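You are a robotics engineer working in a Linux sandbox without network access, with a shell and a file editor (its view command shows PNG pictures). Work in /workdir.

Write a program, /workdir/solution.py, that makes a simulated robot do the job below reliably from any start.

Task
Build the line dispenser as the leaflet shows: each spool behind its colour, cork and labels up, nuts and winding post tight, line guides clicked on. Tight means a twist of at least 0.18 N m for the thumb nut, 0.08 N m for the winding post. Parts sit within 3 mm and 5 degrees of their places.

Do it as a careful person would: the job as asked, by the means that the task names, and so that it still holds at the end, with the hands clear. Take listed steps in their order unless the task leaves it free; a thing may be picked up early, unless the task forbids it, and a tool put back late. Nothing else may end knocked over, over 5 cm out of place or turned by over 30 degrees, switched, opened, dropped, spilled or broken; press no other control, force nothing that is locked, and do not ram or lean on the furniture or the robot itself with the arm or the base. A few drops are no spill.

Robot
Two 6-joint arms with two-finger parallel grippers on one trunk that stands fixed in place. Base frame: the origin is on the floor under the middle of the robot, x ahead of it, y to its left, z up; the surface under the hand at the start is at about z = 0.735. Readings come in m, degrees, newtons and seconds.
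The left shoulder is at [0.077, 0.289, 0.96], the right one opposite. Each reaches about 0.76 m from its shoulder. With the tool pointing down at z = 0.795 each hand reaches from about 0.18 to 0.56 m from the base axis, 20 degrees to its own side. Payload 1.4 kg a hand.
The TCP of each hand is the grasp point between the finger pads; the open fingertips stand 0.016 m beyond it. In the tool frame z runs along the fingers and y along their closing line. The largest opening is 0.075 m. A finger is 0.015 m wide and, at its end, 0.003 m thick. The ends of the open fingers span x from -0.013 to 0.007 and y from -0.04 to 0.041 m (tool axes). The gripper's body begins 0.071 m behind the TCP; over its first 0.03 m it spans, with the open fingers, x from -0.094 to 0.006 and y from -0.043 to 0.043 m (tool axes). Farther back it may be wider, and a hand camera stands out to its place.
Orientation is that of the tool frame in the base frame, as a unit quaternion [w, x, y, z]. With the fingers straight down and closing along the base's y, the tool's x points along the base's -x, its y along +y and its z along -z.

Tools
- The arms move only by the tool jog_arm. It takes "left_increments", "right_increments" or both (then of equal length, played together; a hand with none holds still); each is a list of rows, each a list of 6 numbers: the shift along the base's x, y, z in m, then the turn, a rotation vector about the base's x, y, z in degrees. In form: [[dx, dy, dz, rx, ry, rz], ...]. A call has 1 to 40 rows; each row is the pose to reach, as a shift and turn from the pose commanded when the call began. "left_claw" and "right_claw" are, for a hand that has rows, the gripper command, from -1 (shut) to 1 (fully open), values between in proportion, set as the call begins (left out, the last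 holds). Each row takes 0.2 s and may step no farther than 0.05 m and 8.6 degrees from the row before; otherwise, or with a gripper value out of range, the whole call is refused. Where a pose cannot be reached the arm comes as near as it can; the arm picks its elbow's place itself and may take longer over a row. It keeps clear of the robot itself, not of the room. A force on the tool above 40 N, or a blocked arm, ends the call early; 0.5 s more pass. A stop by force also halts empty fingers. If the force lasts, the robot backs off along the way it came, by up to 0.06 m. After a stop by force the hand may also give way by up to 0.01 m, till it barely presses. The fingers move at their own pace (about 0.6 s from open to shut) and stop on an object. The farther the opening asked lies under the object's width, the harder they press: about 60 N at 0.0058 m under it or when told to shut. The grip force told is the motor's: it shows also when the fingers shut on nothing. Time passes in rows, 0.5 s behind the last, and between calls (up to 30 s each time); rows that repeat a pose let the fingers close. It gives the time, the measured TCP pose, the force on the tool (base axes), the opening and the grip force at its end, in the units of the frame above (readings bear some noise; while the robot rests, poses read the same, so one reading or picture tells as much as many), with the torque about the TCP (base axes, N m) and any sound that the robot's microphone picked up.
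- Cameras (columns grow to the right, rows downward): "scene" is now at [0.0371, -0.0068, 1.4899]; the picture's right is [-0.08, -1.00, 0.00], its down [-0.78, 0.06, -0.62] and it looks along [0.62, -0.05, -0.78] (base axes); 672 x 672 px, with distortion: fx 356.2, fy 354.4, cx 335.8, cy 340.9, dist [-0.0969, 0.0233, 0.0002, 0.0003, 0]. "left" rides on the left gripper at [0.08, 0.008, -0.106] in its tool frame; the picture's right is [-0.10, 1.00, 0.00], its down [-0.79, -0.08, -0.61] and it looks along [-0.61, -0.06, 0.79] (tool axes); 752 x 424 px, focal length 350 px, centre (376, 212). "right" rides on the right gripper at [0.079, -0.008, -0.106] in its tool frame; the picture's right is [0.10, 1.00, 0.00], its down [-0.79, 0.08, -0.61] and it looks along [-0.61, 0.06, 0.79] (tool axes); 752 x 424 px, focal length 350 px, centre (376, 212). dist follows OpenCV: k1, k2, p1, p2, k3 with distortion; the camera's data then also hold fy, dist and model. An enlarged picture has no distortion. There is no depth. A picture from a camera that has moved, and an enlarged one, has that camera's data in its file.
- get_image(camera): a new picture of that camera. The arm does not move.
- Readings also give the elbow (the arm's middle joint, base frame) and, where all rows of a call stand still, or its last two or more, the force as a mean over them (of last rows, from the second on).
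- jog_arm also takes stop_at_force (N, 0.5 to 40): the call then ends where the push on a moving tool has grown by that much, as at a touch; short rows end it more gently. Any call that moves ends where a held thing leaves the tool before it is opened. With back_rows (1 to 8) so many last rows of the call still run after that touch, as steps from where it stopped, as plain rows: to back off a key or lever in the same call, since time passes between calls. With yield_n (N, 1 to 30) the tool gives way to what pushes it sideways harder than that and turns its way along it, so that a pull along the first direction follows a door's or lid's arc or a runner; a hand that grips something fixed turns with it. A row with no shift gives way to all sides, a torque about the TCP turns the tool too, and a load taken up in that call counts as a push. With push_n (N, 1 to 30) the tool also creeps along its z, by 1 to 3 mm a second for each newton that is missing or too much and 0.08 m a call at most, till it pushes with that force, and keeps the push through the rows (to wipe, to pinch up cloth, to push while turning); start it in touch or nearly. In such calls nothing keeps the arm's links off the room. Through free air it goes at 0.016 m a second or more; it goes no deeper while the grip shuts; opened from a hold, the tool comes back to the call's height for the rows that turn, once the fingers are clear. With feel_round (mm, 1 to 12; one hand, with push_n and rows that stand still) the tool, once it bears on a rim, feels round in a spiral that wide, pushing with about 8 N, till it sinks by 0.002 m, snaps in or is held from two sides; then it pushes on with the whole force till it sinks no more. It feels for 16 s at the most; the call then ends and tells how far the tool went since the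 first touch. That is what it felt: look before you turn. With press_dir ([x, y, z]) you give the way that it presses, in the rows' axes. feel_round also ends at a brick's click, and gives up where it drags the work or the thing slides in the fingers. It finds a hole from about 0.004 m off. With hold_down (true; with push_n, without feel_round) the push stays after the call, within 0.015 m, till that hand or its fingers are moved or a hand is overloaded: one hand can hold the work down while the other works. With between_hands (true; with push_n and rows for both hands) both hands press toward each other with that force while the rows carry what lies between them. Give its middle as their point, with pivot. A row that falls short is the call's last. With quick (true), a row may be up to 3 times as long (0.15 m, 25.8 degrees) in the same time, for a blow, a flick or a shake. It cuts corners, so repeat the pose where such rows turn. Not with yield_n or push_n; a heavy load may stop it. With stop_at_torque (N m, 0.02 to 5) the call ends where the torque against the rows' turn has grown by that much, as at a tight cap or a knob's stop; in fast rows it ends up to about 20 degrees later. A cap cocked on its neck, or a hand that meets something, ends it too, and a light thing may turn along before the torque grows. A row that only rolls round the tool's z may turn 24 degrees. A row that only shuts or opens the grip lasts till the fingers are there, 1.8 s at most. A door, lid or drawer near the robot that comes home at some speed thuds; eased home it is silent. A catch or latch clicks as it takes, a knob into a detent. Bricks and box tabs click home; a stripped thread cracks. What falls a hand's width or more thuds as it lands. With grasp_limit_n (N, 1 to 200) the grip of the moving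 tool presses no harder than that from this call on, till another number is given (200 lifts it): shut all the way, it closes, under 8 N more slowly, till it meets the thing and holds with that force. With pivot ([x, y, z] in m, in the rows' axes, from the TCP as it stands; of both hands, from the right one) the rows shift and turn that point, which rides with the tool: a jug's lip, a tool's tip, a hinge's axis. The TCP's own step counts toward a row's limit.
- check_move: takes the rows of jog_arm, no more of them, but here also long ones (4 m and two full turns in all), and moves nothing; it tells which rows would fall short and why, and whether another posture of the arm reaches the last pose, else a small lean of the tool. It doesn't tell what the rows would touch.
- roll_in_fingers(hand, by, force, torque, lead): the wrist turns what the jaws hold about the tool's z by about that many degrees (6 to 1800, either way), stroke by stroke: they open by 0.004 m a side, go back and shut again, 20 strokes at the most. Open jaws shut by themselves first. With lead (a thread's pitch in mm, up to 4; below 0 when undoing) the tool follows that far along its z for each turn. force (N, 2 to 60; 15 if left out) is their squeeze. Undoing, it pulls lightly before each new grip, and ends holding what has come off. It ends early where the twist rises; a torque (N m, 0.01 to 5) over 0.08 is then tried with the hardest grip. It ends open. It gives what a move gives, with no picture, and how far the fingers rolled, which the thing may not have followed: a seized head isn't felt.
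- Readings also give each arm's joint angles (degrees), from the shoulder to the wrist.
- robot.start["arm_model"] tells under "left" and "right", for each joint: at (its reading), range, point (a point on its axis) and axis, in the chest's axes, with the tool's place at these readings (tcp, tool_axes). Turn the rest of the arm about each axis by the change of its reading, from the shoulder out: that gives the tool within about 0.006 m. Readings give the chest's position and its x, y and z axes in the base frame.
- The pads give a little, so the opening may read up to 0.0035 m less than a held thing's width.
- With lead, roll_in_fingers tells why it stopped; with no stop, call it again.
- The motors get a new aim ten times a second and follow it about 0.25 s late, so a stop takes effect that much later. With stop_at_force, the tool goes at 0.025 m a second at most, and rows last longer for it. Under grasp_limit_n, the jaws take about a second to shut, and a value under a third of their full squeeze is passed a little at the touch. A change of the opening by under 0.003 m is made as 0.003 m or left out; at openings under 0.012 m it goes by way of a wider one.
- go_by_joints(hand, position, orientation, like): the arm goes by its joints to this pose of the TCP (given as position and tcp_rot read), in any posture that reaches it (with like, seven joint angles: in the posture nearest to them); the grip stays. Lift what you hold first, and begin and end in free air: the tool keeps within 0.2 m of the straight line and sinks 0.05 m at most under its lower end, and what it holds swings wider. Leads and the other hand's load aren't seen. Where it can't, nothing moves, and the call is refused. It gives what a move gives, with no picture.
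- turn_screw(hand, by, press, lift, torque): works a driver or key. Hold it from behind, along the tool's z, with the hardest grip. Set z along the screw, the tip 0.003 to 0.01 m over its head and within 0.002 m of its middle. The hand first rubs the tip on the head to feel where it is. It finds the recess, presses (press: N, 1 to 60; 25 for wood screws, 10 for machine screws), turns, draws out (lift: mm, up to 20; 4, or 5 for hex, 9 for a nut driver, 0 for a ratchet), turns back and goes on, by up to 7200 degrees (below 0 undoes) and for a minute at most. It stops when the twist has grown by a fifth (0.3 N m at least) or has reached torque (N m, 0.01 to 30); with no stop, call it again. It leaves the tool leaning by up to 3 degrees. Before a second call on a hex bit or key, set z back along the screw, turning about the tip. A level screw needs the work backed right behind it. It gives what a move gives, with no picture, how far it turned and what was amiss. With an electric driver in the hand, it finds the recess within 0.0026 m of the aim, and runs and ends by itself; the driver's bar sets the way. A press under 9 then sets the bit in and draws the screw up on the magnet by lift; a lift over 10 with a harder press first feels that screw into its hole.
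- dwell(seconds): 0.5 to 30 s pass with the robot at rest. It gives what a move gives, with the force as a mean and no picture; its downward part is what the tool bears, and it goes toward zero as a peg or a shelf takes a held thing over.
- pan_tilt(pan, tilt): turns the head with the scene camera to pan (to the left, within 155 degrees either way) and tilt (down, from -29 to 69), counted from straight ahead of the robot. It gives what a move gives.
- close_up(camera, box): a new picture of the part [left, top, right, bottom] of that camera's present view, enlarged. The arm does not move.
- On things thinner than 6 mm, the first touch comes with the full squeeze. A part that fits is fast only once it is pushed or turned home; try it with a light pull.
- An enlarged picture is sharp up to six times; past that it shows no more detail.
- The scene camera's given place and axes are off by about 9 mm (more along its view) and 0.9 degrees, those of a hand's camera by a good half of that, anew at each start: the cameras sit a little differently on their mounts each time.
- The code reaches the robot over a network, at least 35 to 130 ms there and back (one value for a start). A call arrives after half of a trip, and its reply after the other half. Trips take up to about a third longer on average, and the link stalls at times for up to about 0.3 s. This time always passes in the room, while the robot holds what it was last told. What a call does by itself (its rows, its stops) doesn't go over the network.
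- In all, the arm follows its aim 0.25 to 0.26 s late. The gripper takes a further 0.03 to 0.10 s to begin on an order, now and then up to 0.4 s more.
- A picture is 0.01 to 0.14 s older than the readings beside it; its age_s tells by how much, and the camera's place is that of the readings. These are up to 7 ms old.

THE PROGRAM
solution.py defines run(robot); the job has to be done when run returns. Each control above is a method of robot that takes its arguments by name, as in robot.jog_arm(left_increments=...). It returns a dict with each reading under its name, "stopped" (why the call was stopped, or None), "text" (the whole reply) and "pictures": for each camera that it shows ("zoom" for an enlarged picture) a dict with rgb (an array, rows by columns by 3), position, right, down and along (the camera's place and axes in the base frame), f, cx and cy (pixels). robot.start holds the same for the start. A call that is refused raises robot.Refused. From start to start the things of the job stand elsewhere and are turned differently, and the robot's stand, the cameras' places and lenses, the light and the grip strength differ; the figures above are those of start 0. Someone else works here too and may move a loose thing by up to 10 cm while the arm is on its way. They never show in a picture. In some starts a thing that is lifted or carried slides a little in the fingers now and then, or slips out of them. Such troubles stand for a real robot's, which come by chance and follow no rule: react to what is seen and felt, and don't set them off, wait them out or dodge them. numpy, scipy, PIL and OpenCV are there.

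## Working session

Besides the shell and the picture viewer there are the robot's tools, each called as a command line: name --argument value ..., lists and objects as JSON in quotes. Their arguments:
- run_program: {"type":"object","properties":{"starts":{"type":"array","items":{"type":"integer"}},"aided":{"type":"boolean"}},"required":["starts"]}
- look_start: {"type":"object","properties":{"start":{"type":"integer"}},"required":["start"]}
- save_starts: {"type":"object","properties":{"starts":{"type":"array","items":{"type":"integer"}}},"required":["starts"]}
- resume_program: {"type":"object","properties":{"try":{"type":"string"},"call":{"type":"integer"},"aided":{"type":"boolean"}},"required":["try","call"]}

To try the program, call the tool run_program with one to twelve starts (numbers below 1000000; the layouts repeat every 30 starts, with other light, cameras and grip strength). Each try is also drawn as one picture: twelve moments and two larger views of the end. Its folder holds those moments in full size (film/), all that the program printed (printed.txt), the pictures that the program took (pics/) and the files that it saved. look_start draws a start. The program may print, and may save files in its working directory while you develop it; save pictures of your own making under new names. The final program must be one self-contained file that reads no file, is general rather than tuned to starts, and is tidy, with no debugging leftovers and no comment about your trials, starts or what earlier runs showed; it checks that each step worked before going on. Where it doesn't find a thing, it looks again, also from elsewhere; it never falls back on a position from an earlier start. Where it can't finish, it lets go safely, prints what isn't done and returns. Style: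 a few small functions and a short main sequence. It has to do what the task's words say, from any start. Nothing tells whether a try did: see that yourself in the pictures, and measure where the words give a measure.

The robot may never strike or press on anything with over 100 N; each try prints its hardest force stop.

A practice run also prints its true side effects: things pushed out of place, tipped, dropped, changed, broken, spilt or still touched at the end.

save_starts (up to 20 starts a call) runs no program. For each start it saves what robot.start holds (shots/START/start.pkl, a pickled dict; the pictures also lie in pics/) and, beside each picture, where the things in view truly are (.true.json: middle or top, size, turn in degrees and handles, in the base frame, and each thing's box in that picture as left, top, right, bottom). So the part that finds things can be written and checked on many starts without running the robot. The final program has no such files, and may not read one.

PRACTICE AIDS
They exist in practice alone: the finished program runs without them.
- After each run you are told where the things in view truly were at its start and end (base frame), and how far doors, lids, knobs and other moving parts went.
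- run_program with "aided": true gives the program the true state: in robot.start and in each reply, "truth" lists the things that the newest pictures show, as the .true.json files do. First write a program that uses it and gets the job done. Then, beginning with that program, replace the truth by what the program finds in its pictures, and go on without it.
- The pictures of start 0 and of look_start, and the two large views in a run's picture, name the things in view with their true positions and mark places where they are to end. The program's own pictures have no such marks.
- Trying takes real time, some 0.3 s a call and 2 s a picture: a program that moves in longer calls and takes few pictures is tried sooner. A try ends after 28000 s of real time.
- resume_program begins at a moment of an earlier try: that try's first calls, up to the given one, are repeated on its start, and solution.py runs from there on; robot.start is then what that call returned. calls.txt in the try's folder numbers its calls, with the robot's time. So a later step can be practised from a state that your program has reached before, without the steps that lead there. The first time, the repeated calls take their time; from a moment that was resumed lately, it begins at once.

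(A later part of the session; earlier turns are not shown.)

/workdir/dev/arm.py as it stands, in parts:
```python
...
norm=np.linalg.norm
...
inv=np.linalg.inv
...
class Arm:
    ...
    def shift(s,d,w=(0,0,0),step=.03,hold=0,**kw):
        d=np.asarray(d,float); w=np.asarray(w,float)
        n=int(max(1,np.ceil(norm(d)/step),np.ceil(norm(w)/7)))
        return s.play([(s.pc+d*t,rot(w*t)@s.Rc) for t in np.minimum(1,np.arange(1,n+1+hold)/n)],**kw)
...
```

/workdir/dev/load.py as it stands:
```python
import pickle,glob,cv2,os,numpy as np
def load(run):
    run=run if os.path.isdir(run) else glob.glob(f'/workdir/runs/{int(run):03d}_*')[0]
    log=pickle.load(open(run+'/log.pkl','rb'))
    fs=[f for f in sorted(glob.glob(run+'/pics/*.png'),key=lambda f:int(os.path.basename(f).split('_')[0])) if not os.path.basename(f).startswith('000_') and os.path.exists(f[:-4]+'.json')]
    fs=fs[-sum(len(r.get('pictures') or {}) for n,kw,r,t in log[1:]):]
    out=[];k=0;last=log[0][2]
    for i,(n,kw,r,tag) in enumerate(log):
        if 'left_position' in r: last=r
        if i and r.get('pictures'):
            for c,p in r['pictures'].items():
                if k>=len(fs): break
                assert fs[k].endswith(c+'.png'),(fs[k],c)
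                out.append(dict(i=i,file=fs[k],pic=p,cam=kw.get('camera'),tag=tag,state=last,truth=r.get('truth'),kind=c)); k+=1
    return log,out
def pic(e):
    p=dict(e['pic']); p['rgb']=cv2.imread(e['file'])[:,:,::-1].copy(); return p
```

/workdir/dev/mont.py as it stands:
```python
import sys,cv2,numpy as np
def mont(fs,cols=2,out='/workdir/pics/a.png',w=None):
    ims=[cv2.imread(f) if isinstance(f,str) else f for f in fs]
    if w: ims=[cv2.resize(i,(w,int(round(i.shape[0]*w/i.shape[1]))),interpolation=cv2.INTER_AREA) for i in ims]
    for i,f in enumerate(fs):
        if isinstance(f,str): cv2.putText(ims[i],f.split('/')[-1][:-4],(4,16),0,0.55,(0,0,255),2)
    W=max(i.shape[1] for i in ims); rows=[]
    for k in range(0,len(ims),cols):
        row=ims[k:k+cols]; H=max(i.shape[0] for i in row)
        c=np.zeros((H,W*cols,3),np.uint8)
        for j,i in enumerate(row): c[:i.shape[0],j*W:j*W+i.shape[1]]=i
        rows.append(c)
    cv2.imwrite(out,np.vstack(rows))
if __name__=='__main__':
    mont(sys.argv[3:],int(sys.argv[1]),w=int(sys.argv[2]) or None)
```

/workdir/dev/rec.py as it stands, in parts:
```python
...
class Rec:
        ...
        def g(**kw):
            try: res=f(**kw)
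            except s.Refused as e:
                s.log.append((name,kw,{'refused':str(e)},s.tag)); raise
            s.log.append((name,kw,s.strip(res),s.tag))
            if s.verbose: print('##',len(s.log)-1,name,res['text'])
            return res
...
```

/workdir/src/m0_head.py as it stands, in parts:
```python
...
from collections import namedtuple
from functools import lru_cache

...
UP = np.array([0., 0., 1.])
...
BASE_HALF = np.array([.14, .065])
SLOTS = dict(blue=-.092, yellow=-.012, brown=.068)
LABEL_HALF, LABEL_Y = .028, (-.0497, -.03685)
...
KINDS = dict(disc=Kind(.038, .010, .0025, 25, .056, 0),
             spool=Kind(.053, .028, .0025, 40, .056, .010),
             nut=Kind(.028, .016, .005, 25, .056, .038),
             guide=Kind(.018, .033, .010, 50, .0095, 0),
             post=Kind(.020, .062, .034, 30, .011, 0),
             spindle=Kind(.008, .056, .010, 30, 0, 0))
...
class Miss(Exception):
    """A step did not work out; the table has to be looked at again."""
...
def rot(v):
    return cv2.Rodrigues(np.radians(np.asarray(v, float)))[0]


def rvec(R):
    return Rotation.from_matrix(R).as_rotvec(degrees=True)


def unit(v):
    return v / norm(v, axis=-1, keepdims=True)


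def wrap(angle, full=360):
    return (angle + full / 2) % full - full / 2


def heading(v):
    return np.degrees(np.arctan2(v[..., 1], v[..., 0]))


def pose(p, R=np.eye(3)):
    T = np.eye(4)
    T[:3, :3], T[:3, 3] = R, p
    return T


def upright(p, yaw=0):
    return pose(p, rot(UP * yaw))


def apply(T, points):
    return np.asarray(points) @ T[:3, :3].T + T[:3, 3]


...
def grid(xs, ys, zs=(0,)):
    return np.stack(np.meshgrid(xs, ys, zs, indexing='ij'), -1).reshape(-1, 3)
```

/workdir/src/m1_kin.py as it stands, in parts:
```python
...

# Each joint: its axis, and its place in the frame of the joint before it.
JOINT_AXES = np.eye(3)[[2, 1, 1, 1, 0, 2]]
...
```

```bash
cd /workdir/src
sed -i 's/^TABLE, TRAY, PLATE = .*/TABLE, BASE_TOP = .735, .747                # heights of the table and of the top of the base/; s/^from functools import lru_cache/from functools import cached_property/' m0_head.py
cat > m3_vision.py <<'E'

# ---------------------------------------------------------------- pictures

def opponent(rgb):
    """Lightness, red over green and green over blue, all as logarithms."""
    log = np.log(rgb + 10)
    return np.stack([log.mean(-1), log[..., 0] - log[..., 1], log[..., 1] - log[..., 2]], -1)


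def sample(image, pixels):
    flat = pixels.reshape(-1, pixels.shape[-2], 2).astype(np.float32)
    found = cv2.remap(image, flat, None, cv2.INTER_LINEAR, borderValue=(np.nan,) * 3)
    return found.reshape(pixels.shape[:-1] + image.shape[2:])


class View:
    """A picture without distortion, with the pose of its camera."""

    def __init__(self, picture, correction=np.eye(4)):
        axes = Rotation.from_matrix(np.transpose([picture[k] for k in ('right', 'down', 'along')]))
        self.pose = correction @ pose(picture['position'], axes.as_matrix())
        self.eye = self.pose[:3, 3]
        self.f, self.centre = picture['f'], np.array([picture['cx'], picture['cy']]) - .5
        self.rgb = picture['rgb'].astype(np.float32)

    def pixels(self, points):
        seen = (points - self.eye) @ self.pose[:3, :3]
        return seen[..., :2] / np.maximum(seen[..., 2:], 1e-3) * self.f + self.centre

    def slope(self, points, directions):
        """The way that these directions run in the picture."""
        return unit(self.pixels(points + 1e-4 * directions) - self.pixels(points) + 1e-9)

    @cached_property
    def tint(self):
        """Colours relative to the blue of the table."""
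        tint = opponent(cv2.GaussianBlur(self.rgb, (0, 0), 1))
        table = tint[::4, ::4].reshape(-1, 3)
        table = table[(table[:, 0] > 4.2) & np.all(abs(table[:, 1:] + .16) < .13, 1)]
        return tint - np.float32(np.median(table, 0) if len(table) > 50 else [5.1, -.12, -.13])

    @cached_property
    def grain(self):
        """Direction of the edges as a doubled angle, nearly of unit length where they are clear."""
        log = np.log(cv2.GaussianBlur(self.rgb, (0, 0), 1) + 25)
        x, y = cv2.Sobel(log, -1, 1, 0) / 8, cv2.Sobel(log, -1, 0, 1) / 8
        grain = np.dstack([(x * x - y * y).mean(-1), (2 * x * y).mean(-1)])
        grain /= (x * x + y * y).mean(-1, keepdims=True) + .012 ** 2
        return cv2.GaussianBlur(grain, (0, 0), max(1, self.f / 700))

    def classes(self, points):
        """For each class of colour, which of the points show it."""
        light, red, yellow = np.moveaxis(sample(self.tint, self.pixels(points)), -1, 0)
        warm = red + yellow
        return dict(table=(warm < .13) & (warm > -.25) & (light > -.9),
                    pale=(warm > .17) & (red < .26) & (yellow < .35) & (light > -.6),
                    blue=warm < -.3, yellow=(yellow > .62) & (red > .1),
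                    brown=(red > .29) & (yellow < .62), black=light < -.8)


# ---------------------------------------------------------------- what things look like

# Points on edges, the way the edges run and their outward side; then the step in colour
# across them and how far it may be off.
Edges = namedtuple('Edges', 'points along out step spread', defaults=(0, 1e3))

# Rims in mm: radius, height, and the cosine up to which they show, from the side of the eye.
RIMS = dict(disc=[(18.55, 10, -1), (18.96, 7.4, .35), (18.96, .35, .35), (5.33, 10, -1)],
            spool=[(26.6, 28, -1), (26.6, 0, .35), (26.6, 1.9, .75), (5.3, 28, -1)],
            nut=[(13.95, 15.4, -1), (13.45, 16, .75), (13.95, 5.4, .35), (5.15, 16, -1)],
            post=[(4.01, 61.9, -1), (5.52, 59.84, -.2), (8.95, 23.75, .3), (10.09, 0, .35)])
FLANKS = dict(post=[((6.25, 40), (5.52, 59.8)), ((10.09, 4), (10.09, 22))])    # from, to: radius, height
GUIDE_BODY, GUIDE_BEVEL, BASE_BEVEL = np.array([.01794, .014, .0223]), .00113, .0023
LABEL_STEPS = dict(blue=((-.5, -.35, -.5), (.2, .15, .18)), yellow=((-.3, .1, .8), (.2, .06, .3)),
                   brown=((-.75, .25, .18), (.25, .11, .14)))


def round_outline(kind, eye):
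    points, along, toward = [], [], np.arctan2(eye[1], eye[0])
    for radius, height, least in RIMS[kind]:
        a = np.linspace(-np.pi, np.pi, 48 if radius > 8 else 24, endpoint=False)
        a = a[np.cos(a) >= least] + toward
        out = np.c_[np.cos(a), np.sin(a), 0 * a]
        points.append(out * radius + height * UP)
        along.append(np.cross(UP, out))
    for foot, top in FLANKS.get(kind, ()):
        for a in toward + np.array([-1, 1]) * np.arccos(min(1, foot[0] / 1e3 / norm(eye[:2]))):
            points.append(np.linspace(foot, top, 14) @ [[np.cos(a), np.sin(a), 0], UP])
            along.append(np.tile(UP, (14, 1)))
    return np.vstack(points) / 1e3, np.vstack(along)


def guide_outline(eye):
    """The edges of the guide's body between a face that shows and one that does not."""
    middle, half = GUIDE_BODY * UP / 2, GUIDE_BODY / 2 - GUIDE_BEVEL
    points, along = [], []
    for corner in grid((-1, 0, 1), (-1, 0, 1), (-1, 0, 1)):
        if abs(corner).sum() == 2 and np.sum(corner * (eye - middle) > half) == 1:
            way = 1 - abs(corner)
            out = unit(np.cross(way, eye - middle - corner * half))
            points.append(middle + np.linspace(corner - way, corner + way, 16) * half
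                          + GUIDE_BEVEL * out * np.sign(out @ corner))
            along.append(np.tile(way, (16, 1)))
    return np.vstack(points), np.vstack(along)


def rectangle(low, high, spacing):
    """Points along the sides of a level rectangle, and their outward directions."""
    corners = np.array([low, [high[0], low[1]], high, [low[0], high[1]], low]) @ np.eye(2, 3)
    points, out = [], []
    for a, b in zip(corners, corners[1:]):
        points.append(np.linspace(a, b, int(norm(b - a) / spacing) + 2)[1:-1])
        out.append(np.tile(np.cross(unit(b - a), UP), (len(points[-1]), 1)))
    return np.vstack(points), np.vstack(out)


def base_edges(eye):
    """The far sides of the base's top and the borders of its labels."""
    points, out = rectangle(-BASE_HALF, BASE_HALF, .005)
    far = np.sum((eye - points) * out, 1) < -.15 * eye[2]
    points, along = (points - BASE_BEVEL * (out + UP))[far], np.cross(UP, out[far])
    out = unit(np.cross(along, eye - points))
    edges = [Edges(points + BASE_BEVEL * out, along, out, (.25, .13, .16), (.4, .06, .08))]
    for colour, x in SLOTS.items():
        points, out = rectangle((x - LABEL_HALF, LABEL_Y[0]), (x + LABEL_HALF, LABEL_Y[1]), .0025)
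        edges.append(Edges(points, np.cross(UP, out), out, *LABEL_STEPS[colour]))
    return edges


def edges_of(view, kind, T):
    """The edges that a thing at the pose T shows in this view, in its own frame."""
    eye = apply(inv(T), view.eye)
    if kind == 'base':
        return base_edges(eye)
    points, along = guide_outline(eye) if kind == 'guide' else round_outline(kind, eye)
    return [Edges(points, along, unit(np.cross(along, eye - points)))]


# ---------------------------------------------------------------- finding and measuring

def match_base(view, T, span, turns):
    """Rough pose of the base within span of T, from the colours in the plane of its top."""
    cell = .002 if span < .1 else .003
    xs, shifts = np.arange(-.16, .16, cell), np.arange(-.16 - span, .16 + span, cell)
    seen = view.classes(apply(T, grid(shifts, shifts)).reshape(len(shifts), -1, 3))
    best = -np.inf, T
    for turn in turns:
        x, y = (grid(xs, xs) @ rot(UP * turn)).T[:2].reshape(2, len(xs), -1)
        rim = np.maximum(abs(x) - BASE_HALF[0], abs(y) - BASE_HALF[1])
        labels = {colour: 4 * ((abs(x - at) < LABEL_HALF) & (y > LABEL_Y[0]) & (y < LABEL_Y[1]))
                  for colour, at in SLOTS.items()}
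        weights = dict(labels, table=np.where(rim < 0, -1, .5 * (rim < .02)),
                       pale=np.where(rim < 0, .3, -1. * (rim < .02)) - sum(labels.values()) / 4)
        scores = sum(cv2.matchTemplate(np.float32(seen[k]), np.float32(w), cv2.TM_CCORR)
                     for k, w in weights.items())
        _, score, _, (j, i) = cv2.minMaxLoc(scores * cell ** 2)
        if score > best[0]:
            best = score, T @ upright([i * cell - span, j * cell - span, 0], turn)
    return best


def match_part(view, kind, T, span, turns=(0,), cell=.001):
    """Rough pose of a part within span of T, and how well its outline shows there (up to 1)."""
    steps = np.arange(-span, span + 1e-6, cell)
    shifts = grid(steps, steps) @ T[:3, :3].T
    best = -np.inf, T
    for turn in turns if kind == 'guide' else (0,):
        turned = T @ upright(0, turn)
        edges = edges_of(view, kind, turned)[0]
        points = apply(turned, edges.points)
        x, y = view.slope(points, edges.along @ turned[:3, :3].T).T
        grain = np.nan_to_num(sample(view.grain, view.pixels(shifts[:, None] + points)))
        scores = np.einsum('spk,pk->s', grain, np.c_[y * y - x * x, -2 * x * y]) / len(points)
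        if scores.max() > best[0]:
            best = scores.max(), pose(shifts[scores.argmax()]) @ turned
    return best


def trace(view, T, edges, reach):
    """Seeks each edge point across its edge: those found, their pixels and the edge's normals."""
    points = apply(T, edges.points)
    along = view.slope(points, edges.along @ T[:3, :3].T)
    normal = along @ [[0, -1], [1, 0]]
    normal *= np.sign(np.sum(normal * view.slope(points, edges.out @ T[:3, :3].T), 1, keepdims=True))
    line = view.pixels(points)[:, None] + normal[:, None] * np.arange(-reach - 5, reach + 6)[:, None]
    profile = sum(sample(view.rgb, line + k * along[:, None]) for k in (-1, 0, 1)) / 3
    at = [profile[:, k:k + 2 * reach + 1] for k in range(11)]
    inner, outer = sum(at[1:4]) / 3, sum(at[7:10]) / 3
    miss = np.sum(((opponent(inner) - opponent(outer) - edges.step) / edges.spread) ** 2, -1)
    contrast = norm(inner - outer, axis=-1) + 1e-3
    before, here, after = (np.sum((at[k - 1] - at[k + 1]) * (inner - outer), -1) / contrast for k in (4, 5, 6))
    crest = (miss < 7) & (here >= before) & (here >= after) & (here > contrast / 4)
    offsets = np.arange(-reach, reach + 1)
    score = np.where(crest, np.sqrt(abs(here)) * np.exp(-miss / 8 - (offsets / (reach + 1)) ** 2 / 2), 0)
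    i = np.flatnonzero(score.max(1) > 0)
    k = score[i].argmax(1)
    finer = (before - after)[i, k] / 2 / np.minimum((before - 2 * here + after)[i, k], -1e-6)
    return edges.points[i], line[i, k + 5] + normal[i] * finer[:, None], normal[i]


def fit(view, kind, guess, doubt, reaches):
    """Exact pose of a thing near the guess, and how many edge points bear it out.

    doubt: how far the guess may be off along, and (in radians) about, its own axes.
    """
    T, doubt = guess, np.asarray(doubt)
    for reach in reaches:
        found = [trace(view, T, edges, reach) for edges in edges_of(view, kind, T)]
        points, pixels, normals = map(np.concatenate, zip(*found))
        if len(points) < 10:
            return guess, 0
        for scale in np.geomspace(max(reach / 2, .8), max(reach / 8, .6), 5):
            seen = inv(view.pose) @ T
            X = apply(seen, points)
            miss = np.sum((view.pixels(apply(T, points)) - pixels) * normals, 1)
            pull = np.c_[normals, -np.sum(normals * X[:, :2], 1) / X[:, 2]] * view.f / X[:, 2:] @ seen[:3, :3]
            J = np.c_[pull, np.cross(points, pull)]
            weights = 1 / (scale + miss ** 2 / scale) ** 2
            moved = inv(guess) @ T
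            step = -np.linalg.solve(J.T * weights @ J + np.diag(doubt ** -2), J.T @ (weights * miss)
                                    + np.r_[moved[:3, 3], np.radians(rvec(moved[:3, :3]))] / doubt ** 2)
            T = T @ pose(step[:3], rot(np.degrees(step[3:])))
    return T, np.sum(abs(miss) < 1.5)


def tint_of(view, kind, T):
    """The middling colour of a part's top, or of its side where that tells more."""
    width, height = KINDS[kind][:2]
    radius, heights = dict(spool=(.45, (.3, .6, 1)), guide=(.3, (.3, .6)), post=(.1, (.2, .6))).get(kind, (.36, (1,)))
    a = np.radians(heading(apply(inv(T), view.eye)) + np.linspace(-1, 1, 12) * (60 if heights[0] < 1 else 165))
    points = [np.c_[np.cos(a), np.sin(a), 0 * a] * radius * width + UP * height * h for h in heights]
    return np.median(np.nan_to_num(sample(view.tint, view.pixels(apply(T, np.vstack(points))))), 0)
E
cat > /workdir/dev/sv0.py <<'E'
import sys,time,glob; sys.path.insert(0,'/workdir/dev')
exec(''.join(open(f'/workdir/src/{m}.py').read() for m in('m0_head','m1_kin','m3_vision')))
from load import *
np.set_printoptions(precision=2,suppress=True,linewidth=170)
NAME=dict(disc='brake disc',spool='suture spool',nut='thumb nut',guide='line guide',post='winding post')
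def stitch(left,right):
    k=left['f']/right['f']; shift=np.array([left['cx'],left['cy']])-k*np.array([right['cx'],right['cy']])
    h,w=left['rgb'].shape[:2]
    rgb=cv2.warpAffine(right['rgb'],np.c_[k*np.eye(2),shift],(int(shift[0]+k*w),h),borderMode=cv2.BORDER_REPLICATE)
    rgb[:,:w]=left['rgb']; return View(dict(left,rgb=rgb))
def surveys():
    for run in sorted(glob.glob('/workdir/runs/025_*')):
        log,P=load(run); yield run,stitch(pic(P[0]),pic(P[1])),P[0]['truth']
if __name__=='__main__':
    S={}
    for run,v,tr in surveys():
        t0=time.time(); sc,B=match_base(v,pose([.48,0,BASE_TOP]),.36,range(0,360,4)); t=[t for t in tr if t['name']=='dispenser base'][0]
        off=B[:2,3]-t['centre'][:2]
        print(run[-9:],round(sc*1e3,1),off*1e3,wrap(heading(B[:3,0])-t['yaw']).round(1),round(time.time()-t0,1))
        for k,n in NAME.items():
            for t in tr:
                if t['name']==n:
                    sc,T=match_part(v,k,upright([*(t['centre'][:2]+off),t['foot_top_z'][0]]),.015,range(0,180,10))
                    c=tint_of(v,k,T); key=k if k!='spool' else 'blue' if c[1]<0 else 'yellow' if c[2]>.65 else 'brown'
                    S.setdefault(key,[]).append(np.r_[sc,c,(T[:2,3]-t['centre'][:2]-off)*1e3,wrap(heading(T[:3,0])-t['yaw'],180)*(k=='guide')])
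    for k,x in S.items(): x=np.array(x); print(k,len(x),'\n ',x.min(0),'\n ',np.median(x,0),'\n ',x.max(0))
E
cd ../dev; python sv0.py
```

```text
_start128 22.8 [  3. -18.] -1.0 1.3
_start162 24.6 [-7.  0.] -0.0 1.1
_start194 24.3 [2. 0.] -1.0 1.1
_start231 19.8 [ 2. -8.] 0.0 1.1
_start263 23.0 [ -0. -10.] -2.0 1.2
_start296 22.7 [ 17. -14.] 0.0 1.2
5_start32 21.7 [ 18. -12.] -2.0 1.2
_start328 22.8 [ 10. -12.] -1.0 1.2
5_start64 20.8 [1. 3.] 0.0 1.0
5_start95 24.6 [-1.  4.] -0.0 1.0
disc 30 
  [ 0.78 -0.37  0.39  0.48 -6.   -9.   -0.  ] 
  [ 0.83 -0.24  0.42  0.5   2.   -0.5   0.  ] 
  [ 0.9  -0.18  0.45  0.53 14.   11.   -0.  ]
blue 10 
  [ 0.8  -0.91 -0.38 -0.51 -3.   -6.   -0.  ] 
  [ 0.82 -0.82 -0.31 -0.48  2.5   0.    0.  ] 
  [ 0.85 -0.66 -0.24 -0.44 12.    6.   -0.  ]
yellow 10 
  [ 0.83 -0.64  0.25  0.89 -5.   -7.    0.  ] 
  [ 0.85 -0.54  0.28  1.16  3.   -1.    0.  ] 
  [ 0.87 -0.37  0.3   1.31 15.    8.    0.  ]
brown 10 
  [ 0.82 -1.16  0.33  0.18 -7.   -7.    0.  ] 
  [ 0.86 -1.04  0.44  0.33  3.    1.    0.  ] 
  [ 0.88 -0.96  0.47  0.38  8.   11.    0.  ]
nut 30 
  [  0.62  -0.83   0.33   0.89 -10.    -9.    -0.  ] 
  [ 0.69 -0.57  0.38  0.99 -1.   -1.5   0.  ] 
  [ 0.79 -0.16  0.41  1.04  8.    9.   -0.  ]
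guide 30 
  [  0.71  -1.42   0.11   0.07 -10.    -9.    -6.  ] 
  [ 0.79 -1.28  0.13  0.09 -1.    0.   -2.  ] 
  [ 0.83 -0.97  0.15  0.12  5.    8.    7.  ]
post 10 
  [  0.49  -0.25   0.13   0.13 -12.   -10.    -0.  ] 
  [ 0.53 -0.02  0.15  0.16 -3.    1.    0.  ] 
  [ 0.58  0.12  0.16  0.17  6.   10.   -0.  ]
```

```bash
cd /workdir/src
sed -i 's/table=(warm < .13) \& (warm > -.25) \& (light > -.9),/table=(warm < .13) \& (warm > -.25) \& (yellow < .12) \& (light > -.9),/' m3_vision.py
cat > m4_survey.py <<'E'

# ---------------------------------------------------------------- the survey

# For each sort of part: its class of colour, its tint, and how far the tint may be off.
LOOKS = {('disc', ''): ('brown', (-.25, .42, .5), (.35, .1, .14)),
         ('spool', 'blue'): ('blue', (-.75, -.3, -.46), (.5, .2, .2)),
         ('spool', 'yellow'): ('yellow', (-.5, .28, 1.1), (.5, .12, .35)),
         ('spool', 'brown'): ('brown', (-.95, .42, .3), (.45, .14, .15)),
         ('nut', ''): ('yellow', (-.5, .37, .95), (.55, .12, .25)),
         ('guide', ''): ('black', (-1.25, .13, .09), (.4, .12, .12)),
         ('post', ''): ('pale', (0, .15, .16), (.35, .07, .08))}
CELL = .004
FIELD = grid(np.arange(.1, 1, CELL), np.arange(-.9, .9, CELL), [TABLE]).reshape(225, -1, 3)


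def panorama(robot):
    """One view of the whole table, joined from two enlarged pictures."""
    left, right = (robot.close_up(camera='scene', box=box)['pictures']['zoom']
                   for box in ([40, 150, 360, 470], [312, 150, 632, 470]))
    scale, (height, width) = left['f'] / right['f'], left['rgb'].shape[:2]
    shift = [left[k] - scale * right[k] for k in ('cx', 'cy')]
    rgb = cv2.warpAffine(right['rgb'], np.c_[scale * np.eye(2), shift], (int(shift[0] + scale * width), height),
                         borderMode=cv2.BORDER_REPLICATE)
    rgb[:, :width] = left['rgb']
    return View(dict(left, rgb=rgb))


def without_specks(mask, size):
    disc = cv2.getStructuringElement(cv2.MORPH_ELLIPSE, (int(size / CELL) | 1,) * 2)
    return cv2.morphologyEx(np.uint8(mask), cv2.MORPH_OPEN, disc) > 0


def table_top(view):
    """The cells of FIELD that lie on the table, and those of them that show it bare."""
    bare = view.classes(FIELD)['table']
    patches = cv2.connectedComponents(np.uint8(without_specks(bare, .04)))[1]
    if not patches.any():
        raise Miss('the table is not to be seen')
    hull = cv2.convexHull(cv2.findNonZero(np.uint8(patches == np.bincount(patches[patches > 0]).argmax())))
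    top = cv2.fillConvexPoly(np.zeros(bare.shape, np.uint8), hull, 1) > 0
    return top, top & bare


def off_base(base, points):
    """How far the points lie beside the base; below zero over it."""
    return np.max(abs(apply(inv(base), points)[..., :2]) - BASE_HALF, -1)


def likeness(view, kind, colour, T, score):
    """The score of an outline, less what its colour speaks against it."""
    _, tint, spread = LOOKS[kind, colour]
    return score - .08 * np.sum(((tint_of(view, kind, T) - tint) / spread) ** 2)


def sightings(view, base, top, sorts):
    """Everything on the table or the base that looks like a standing part, the likeliest first."""
    found, steps = [], np.arange(-.02, .021, .004)
    for tile in FIELD[::10, ::10][top[::10, ::10]]:
        tile = np.r_[tile[:2], BASE_TOP if off_base(base, tile) < 0 else TABLE]
        for kind, colour in sorts:
            around = grid(steps, steps, [KINDS[kind].height * .6]) + tile
            if view.classes(around)[LOOKS[kind, colour][0]].sum() >= 4:
                T = match_part(view, kind, pose(tile), .02, range(0, 180, 30), .002)[1]
                score, T = match_part(view, kind, T, .003, range(-20, 21, 5))
                found.append((likeness(view, kind, colour, T, score), Part(kind, colour, T)))
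    return sorted(found, key=lambda entry: -entry[0])


class Scene:
    """Where the base and the loose parts are, and how much room there is on the table."""

    def __init__(self, view, wanted, mounted):
        top, bare = table_top(view)
        score, self.base = match_base(view, pose([.48, 0, BASE_TOP]), .36, range(0, 360, 4))
        if score < .01:
            raise Miss('the base is not to be seen')
        self.mounted, self.parts, wanted = mounted, [], list(wanted)
        taken = [part._replace(pose=self.base @ part.pose) for part in mounted]
        for score, part in sightings(view, self.base, top, set(wanted)):
            if score > .35 and part[:2] in wanted and not any(covers(view, other, part) for other in taken):
                wanted.remove(part[:2])
                self.parts.append(part)
                taken.append(part)
        fixed = without_specks(top & ~bare & (off_base(self.base, FIELD) > .015), .085)
        self.clearing = cv2.distanceTransform(np.uint8(top & ~fixed), cv2.DIST_L2, 5) * CELL

    def room(self, points):
        """Distance from the table's edge and from large things that have to stay."""
        cells = np.int32((points - FIELD[0, 0])[..., :2] / CELL + .5)
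        i, j = np.moveaxis(np.clip(cells, 0, np.array(FIELD.shape[:2]) - 1), -1, 0)
        return self.clearing[i, j]


def covers(view, part, other):
    """Whether the two are seen in the same place."""
    ways = [unit(apply(p.pose, UP * KINDS[p.kind].height / 2) - view.eye) for p in (part, other)]
    apart = norm(np.cross(*ways)) * norm(part.pose[:3, 3] - view.eye)
    return apart < .33 * (KINDS[part.kind].width + KINDS[other.kind].width)
E
cat > /workdir/dev/sv1.py <<'E'
from sv0 import *
exec(open('/workdir/src/m4_survey.py').read())
ALL=[('disc','')]*3+[('spool',c) for c in SLOTS]+[('nut','')]*3+[('guide','')]*3+[('post','')]
from mont import mont
ims=[]
for run,v,tr in surveys():
    t0=time.time(); S=Scene(v,ALL,[]); dt=time.time()-t0
    top,bare=table_top(v); F=sightings(v,S.base,top,set(ALL)); good=[];bad=[]
    for sc,p in F:
        d=min(norm(p.pose[:2,3]-t['centre'][:2]) for t in tr if t['name']==NAME[p.kind])
        if any(q[:2]==p[:2] and np.allclose(q.pose,p.pose) for q in S.parts): 
            if not any(np.allclose(g[3],p.pose) for g in good): good.append((round(sc,2),p.kind,round(d*1e3),p.pose))
        elif not any(covers(v,q,p) for q in S.parts): bad.append((round(float(sc),2),p.kind,p.colour))
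    print(run[-9:],round(dt,1),len(S.parts),'maxd',max(g[2] for g in good),[(float(g[0]),g[1]) for g in good[-2:]],bad[:3],'edge',FIELD[top][:,1].min().round(3),FIELD[top][:,0].min().round(3))
    im=np.nan_to_num(sample(v.rgb,v.pixels(FIELD)))[...,::-1].astype(np.uint8); im[S.clearing==0]//=2; im[(S.clearing>0)&(S.clearing<.005)]=(0,0,255)
    ims.append(im[::-1,::-1].copy())
mont(ims,3)
E
cd ../dev; python sv1.py
```

```text
_start128 6.9 13 maxd 25 [(0.75, 'nut'), (0.52, 'post')] [(0.65, 'guide', ''), (0.42, 'guide', ''), (0.34, 'post', '')] edge -0.636 0.18
_start162 7.9 13 maxd 9 [(0.67, 'nut'), (0.57, 'post')] [(0.68, 'guide', ''), (0.38, 'guide', ''), (0.34, 'guide', '')] edge -0.532 0.16
_start194 7.6 13 maxd 9 [(0.65, 'nut'), (0.51, 'post')] [(0.65, 'guide', ''), (0.64, 'guide', ''), (0.47, 'post', '')] edge -0.568 0.164
_start231 6.8 13 maxd 24 [(0.63, 'nut'), (0.51, 'post')] [(0.68, 'guide', ''), (0.6, 'guide', ''), (0.41, 'post', '')] edge -0.728 0.16
_start263 7.6 13 maxd 17 [(0.68, 'nut'), (0.54, 'post')] [(0.71, 'guide', ''), (0.71, 'guide', ''), (0.41, 'guide', '')] edge -0.632 0.14
_start296 7.4 13 maxd 34 [(0.64, 'nut'), (0.55, 'post')] [(0.65, 'guide', ''), (0.37, 'guide', ''), (0.34, 'guide', '')] edge -0.676 0.168
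5_start32 7.4 13 maxd 30 [(0.69, 'nut'), (0.47, 'post')] [(0.69, 'guide', ''), (0.68, 'guide', ''), (0.61, 'guide', '')] edge -0.62 0.168
_start328 6.9 13 maxd 19 [(0.68, 'nut'), (0.52, 'post')] [(0.7, 'guide', ''), (0.51, 'guide', ''), (0.37, 'guide', '')] edge -0.64 0.176
5_start64 5.8 13 maxd 9 [(0.63, 'nut'), (0.46, 'post')] [(0.67, 'guide', ''), (0.49, 'guide', ''), (0.45, 'guide', '')] edge -0.784 0.192
5_start95 6.9 13 maxd 5 [(0.61, 'nut'), (0.56, 'post')] [(0.68, 'guide', ''), (0.4, 'guide', ''), (0.4, 'guide', '')] edge -0.676 0.176
```

View /workdir/pics/a.png

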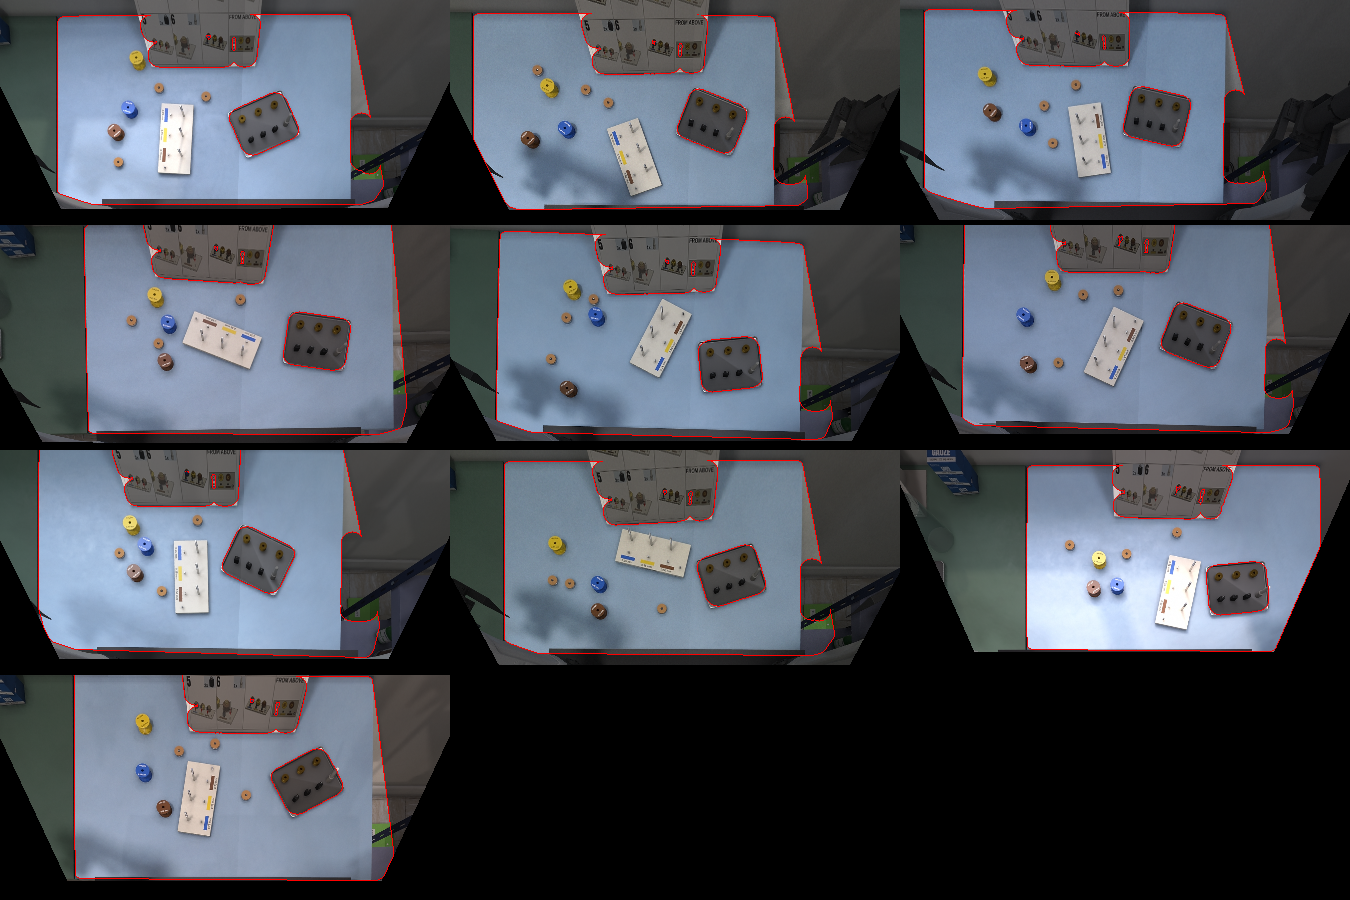

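```bash
cd /workdir/src
python - <<'E'
s=open('m4_survey.py').read()
a=s.index('def table_top'); b=s.index('def off_base')
s=s[:a]+'''def table_top(view):
    """The cells of FIELD where the table lies open to view, and those of them that show it bare."""
    bare = view.classes(FIELD)['table']
    broad = without_specks(bare, .03)
    columns = np.flatnonzero(broad[abs(FIELD[:, 0, 0] - .6) < .2].mean(0) > .5)
    if len(columns) < 50:
        raise Miss('the table is not to be seen')
    rows = np.flatnonzero(broad[:, columns].mean(1) > .4)
    top = np.zeros_like(bare)
    top[rows[0]:rows[-1], columns[0]:columns[-1]] = True
    top &= np.maximum.accumulate((broad & top)[::-1])[::-1]       # not behind the leaflet
    return top, top & bare


'''+s[b:]
s=s.replace('''        taken = [part._replace(pose=self.base @ part.pose) for part in mounted]
''','''        taken = self.fixtures()
''').replace('''    def room(self''','''    def fixtures(self):
        """The spindles and what has been mounted so far."""
        spindles = [Part('spindle', colour, pose([x, SPINDLE_Y, 0])) for colour, x in SLOTS.items()]
        return [part._replace(pose=self.base @ part.pose) for part in spindles + self.mounted]

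    def room(self''').replace('score > .35','score > .4')
open('m4_survey.py','w').write(s)
E
cd ../dev; sed -i 's/for q in S.parts): bad/for q in S.parts+S.fixtures()): bad/' sv1.py; python sv1.py
```

```text
_start128 5.4 13 maxd 25 [(0.75, 'nut'), (0.52, 'post')] [(0.25, 'post', ''), (0.21, 'post', ''), (0.17, 'post', '')] edge -0.504 0.2
_start162 5.8 13 maxd 9 [(0.67, 'nut'), (0.57, 'post')] [(0.33, 'post', ''), (0.33, 'post', ''), (0.3, 'guide', '')] edge -0.4 0.18
_start194 5.1 13 maxd 9 [(0.65, 'nut'), (0.51, 'post')] [(0.47, 'post', ''), (0.44, 'post', ''), (0.4, 'post', '')] edge -0.4 0.192
_start231 5.9 13 maxd 24 [(0.63, 'nut'), (0.51, 'post')] [(0.6, 'guide', ''), (0.41, 'post', ''), (0.37, 'guide', '')] edge -0.672 0.176
_start263 5.5 13 maxd 17 [(0.68, 'nut'), (0.54, 'post')] [(0.39, 'guide', ''), (0.27, 'guide', ''), (0.24, 'guide', '')] edge -0.508 0.18
_start296 6.1 13 maxd 34 [(0.64, 'nut'), (0.55, 'post')] [(0.31, 'post', ''), (0.3, 'post', ''), (0.3, 'post', '')] edge -0.568 0.204
5_start32 4.8 13 maxd 30 [(0.69, 'nut'), (0.47, 'post')] [(0.27, 'post', ''), (0.27, 'post', ''), (0.26, 'post', '')] edge -0.468 0.204
_start328 5.3 13 maxd 19 [(0.68, 'nut'), (0.52, 'post')] [(0.24, 'post', ''), (0.22, 'post', ''), (0.21, 'post', '')] edge -0.508 0.2
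5_start64 4.7 13 maxd 9 [(0.63, 'nut'), (0.46, 'post')] [(0.35, 'post', ''), (0.33, 'post', ''), (0.31, 'post', '')] edge -0.776 0.2
5_start95 6.1 13 maxd 5 [(0.61, 'nut'), (0.56, 'post')] [(0.31, 'post', ''), (0.29, 'post', ''), (0.29, 'post', '')] edge -0.588 0.192
```

View /workdir/pics/a.png

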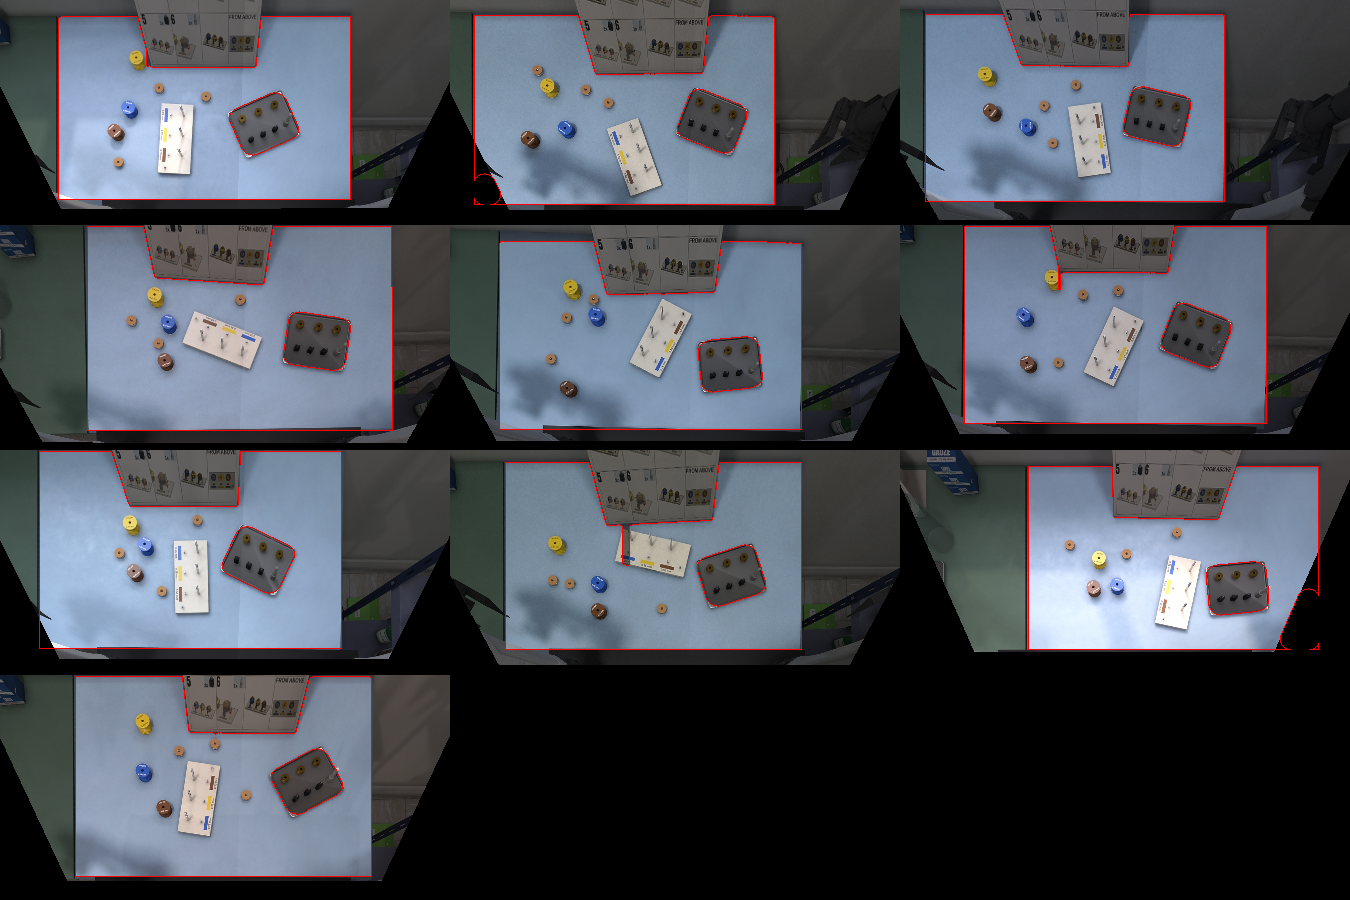

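```bash
cd /workdir/src
python - <<'E'
s=open('m4_survey.py').read()
s=s.replace('''    top &= np.maximum.accumulate((broad & top)[::-1])[::-1]       # not behind the leaflet
''','').replace('where the table lies open to view, and','that lie on the table, and')
s=s.replace('''    for tile in FIELD[::10, ::10][top[::10, ::10]]:
''','''    within_reach = np.min(norm((FIELD[:, :, None] - SHOULDERS)[..., :2], axis=-1), -1) < .765
    for tile in FIELD[::10, ::10][(top & within_reach)[::10, ::10]]:
''')
open('m4_survey.py','w').write(s)
s=open('m1_kin.py').read()
s=s.replace("# Each joint:","SHOULDERS = np.array([[.06, .3, .96], [.06, -.3, .96]])       # left, right\n# Each joint:")
open('m1_kin.py','w').write(s)
E
cd ../dev; cat > sv2.py <<'E'
from sv0 import *
exec(open('/workdir/src/m4_survey.py').read())
from mont import mont
def draw(v,kind,T,im=None,col=(0,0,255),k=1):
    for e in edges_of(v,kind,T):
        for u in v.pixels(apply(T,e.points)):
            if np.all(abs(u)<3000): cv2.circle(im,tuple(((u+.5)*k*16-8).astype(int).tolist()),12,col,-1,cv2.LINE_AA,4)
if __name__=='__main__':
  ims=[]
  for run,v,tr in surveys():
    top,bare=table_top(v); B=match_base(v, pose([.48, 0, BASE_TOP]), .36, range(0, 360, 4))[1]
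    F=sightings(v,B,top,[('post','')]); sp=[Part('spindle','',B@pose([x,SPINDLE_Y,0])) for x in SLOTS.values()]; n=0
    for sc,p in F:
        if any(covers(v,q,p) for q in sp): continue
        sp.append(p); im=cv2.resize(v.rgb[...,::-1].astype(np.uint8),None,fx=3,fy=3,interpolation=cv2.INTER_CUBIC); 
        if n or len(ims)%2: draw(v,'post',p.pose,im,k=3)
        u=(v.pixels(apply(p.pose,[0,0,.03]))*3).astype(int); c=cv2.getRectSubPix(im,(130,170),tuple(map(float,u))); cv2.putText(c,'%.2f'%sc,(2,14),0,.5,(0,0,255),1); ims.append(c); n+=1
        if n==3: break
  mont(ims,9)
E
python sv2.py
```

```text
(no output)
```

View /workdir/pics/a.png

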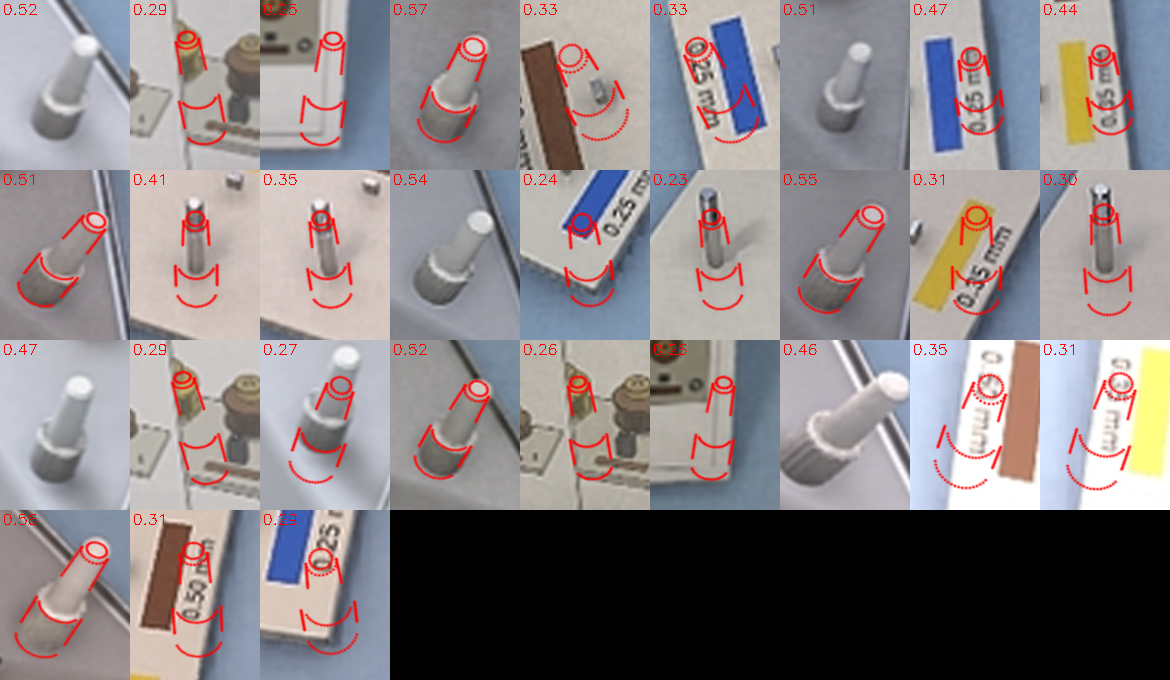

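```bash
cd /workdir/runs; cut -c1-900 022_start9/printed.txt | head -12; echo; grep -v '^ *T ' 021_start9/printed.txt | tail -19 | cut -c1-330; echo; grep -v '^ *T ' 018_start9/printed.txt | cut -c1-200 | sed -n 1,20p
```

```text
0 -14.8 -0.02 43.0 []; 1 -14.6 0.15 43.0 []; 2 -13.6 0.28 43.0 []; 3 -11.9 0.24 43.0 []; 4 -9.5 0.1 43.0 []; 5 -7.6 0.11 43.0 []; 6 -5.8 0.12 43.0 []; 7 -4.4 0.15 43.0 []; 8 -2.6 0.22 43.0 []; 9 -0.8 0.26 43.0 []; 
0 9.1 0.21 43.0 []; 1 11.0 0.18 43.0 []; 2 12.9 0.2 43.0 []; 3 14.2 0.23 43.0 []; 4 15.9 0.23 43.0 []; 5 17.3 0.27 43.0 []; 6 19.1 0.3 43.0 []; 7 20.8 0.31 43.0 []; 8 22.5 0.29 43.0 []; 9 24.3 0.28 43.0 []; 
  plate [303.2 -32.8 747. ] -62.7 137 0.29 lean [-2.44  0.75  0.  ] -1.8
 p [322.7  -9.  806.7] r [-0.4 -0.5 66.5] F [ 0.2 -0.3  3.7] Tq [ 0.01  0.07 -0.06] w 0.0269 22.5  ['stops so far: 1']
0 -16.3 0.09 29.0 []; 1 -14.5 0.12 29.0 []; 2 -12.9 0.13 29.0 []; 3 -11.4 0.17 29.0 []; 4 -10.2 0.19 29.0 []; 5 -8.7 0.31 28.0 []; 6 -7.3 0.38 28.0 []; 7 -5.8 0.4 28.0 []; 8 -3.9 0.39 27.0 []; 9 -1.9 0.34 27.0 []; 10 0.3 0.27 26.0 []; 11 2.0 0.27 26.0 []; 12 4.1 0.22 26.0 []; 13 6.0 0.22 26.0 []; 
Traceback (most recent call last):
  File "solution.py", line 364, in run
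    try: main(robot)

4 0 [0.9 0.7 0.6] w 0.012 roll 170.0 [ 327.1 -155.7  792.8] [ 0.9 -1.1  8.5] 0.0 [ 0.03 -0.04 -0.01] None ([0.328, -0.159, 0.778], 106.0, 0)
RESYNC stopped in row 9 (right hand): the torque grew by the amount asked; the commanded pose is now the measured one []
5 0 [-0.7  1.   0. ] w 0.0122 roll 57.0 [ 325.3 -157.9  793.5] [-0.1  1.2  0.9] 0.03 [ 0.04 -0.04 -0.18] stopped in row 9 (right hand): the torque grew by the amount asked; the commanded pose is now the measured one ([0.328, -0.159, 0.778], 56.0, 0)
time: 812.0
left_position: [0.1967, 0.5403, 0.9432]
left_tcp_rot: [0.006, -0.493, 0.87, 0.014]
left_wrist_force: [-0.7, 0.0, -0.6]
left_wrist_torque: [0.01, -0.03, -0.03]
left_width: 0.0302
left_grip_ 0.0, 0.0], [0.0, 1.0, 0.0], [0.0, 0.0, 1.0]]
head pan, tilt: [-2.0, 57.4]
stops so far: 1
stopped in row 9 (right hand): the torque grew by the amount asked; the commanded pose is now the measured one
MARK tight call 567
0 -27.0 [ 0.   -0.05 -0.08] [-1.2 -0.1  1.3] ([0.328, -0.159, 0.778], 56.0, 0)
1 -27.0 [-0.02 -0.02  0.04] [ 0.2 -0.2  0.6] ([0.328, -0.159, 0.778], 56.0, 0)
2 -26.9 [0.01 0.01 0.03] [-0.1  0.4  0.6] ([0.328, -0.159, 0.778], 56.0, 0)
3 -26.7 [0.   0.05 0.16] [-1.  -0.1 -0.4] ([0.328, -0.159, 0.778], 56.0, 0)
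4 -26.4 [0.02 0.07 0.25] [-0.7 -0.6  0.9] ([0.328, -0.159, 0.778], 56.0, 0)

   guide score 0.88 96 0.18 [ 406.2 -268.4  739. ] lean [-1.39  0.47  0.  ] 8.7
   guide score 0.86 93 0.2 [ 405.4 -268.6  739. ] lean [-1.18  0.25  0.  ] 6.1
   off [ 2.37 -1.04] [0.76 0.2  2.1 ]
   guide score 0.87 94 0.32 [ 405.1 -269.   739. ] lean [-1.3   0.72  0.  ] 5.5
   off [2.77 1.73] [0.34 0.41 1.61]
   guide score 0.82 93 0.19 [ 405.9 -269.8  739. ] lean [-2.01  0.08  0.  ] 4.3
   off [-0.51  1.2 ] [-0.33 -0.45  1.38]
down p [ 405.7 -268.4  764.2] r [-0.6 -0.1 82.8] F [-0.6 -0.4  1.3] Tq [0.01 0.08 0.02] w 0.0461 0.1  ['stops so far: 1']
   guide score 0.8 96 0.38 [  0.46  -1.19 -24.9 ]
shut p [ 405.7 -268.4  763.9] r [-0.6 -0.  82.8] F [-0.9 -0.6  2.9] Tq [0.   0.06 0.05] w 0.0132 50.8  ['stops so far: 1']
   guide score 0.65 88 0.42 in hand [ 0.85  0.73 24.68] [ 0.01 -0.01 -1.  ]
up p [ 410.8 -269.1  792.6] r [-0.8 -0.6 84.3] F [-0.6  0.2 -2.3] Tq [ 0.02 -0.04 -0.03] w 0.0132 51.4  ['stops so far: 1']
  plate [301.2 -32.9 747. ] -63.7 128 0.18 lean [-2.14  0.46  0.  ] -1.1
   guide score 0.58 90 0.44 [ 0.29  1.35 23.25] [ 0.03 -0.01 -1.  ]
plate 107 0.23 e [1.34 0.41 7.29] [0.18 0.05] 0.9 [-2.13  0.46  0.  ]
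plate 109 0.27 e [0.53 0.14 4.95] [0.15 0.01] 1.2 [-2.16  0.32  0.  ]
MARK guide call 409
0 p [275.9 -30.7 778.3] r [ -2.1   0.3 118. ] F [ 0.4 -0.6  2.7] Tq [-0.01  0.04  0.02] w 0.0132 50.5  ['stops so far: 1']
[-11.98 -23.47   8.05] ([0.283, -0.037, 0.773], -62.0, 2)
3 p [275.7 -30.5 777.9] r [ -2.4   0.3 118.1] F [0.6 0.9 7. ] Tq [ 0.03  0.02 -0.02] w 0.0132 51.0  ['stops so far: 1']
```

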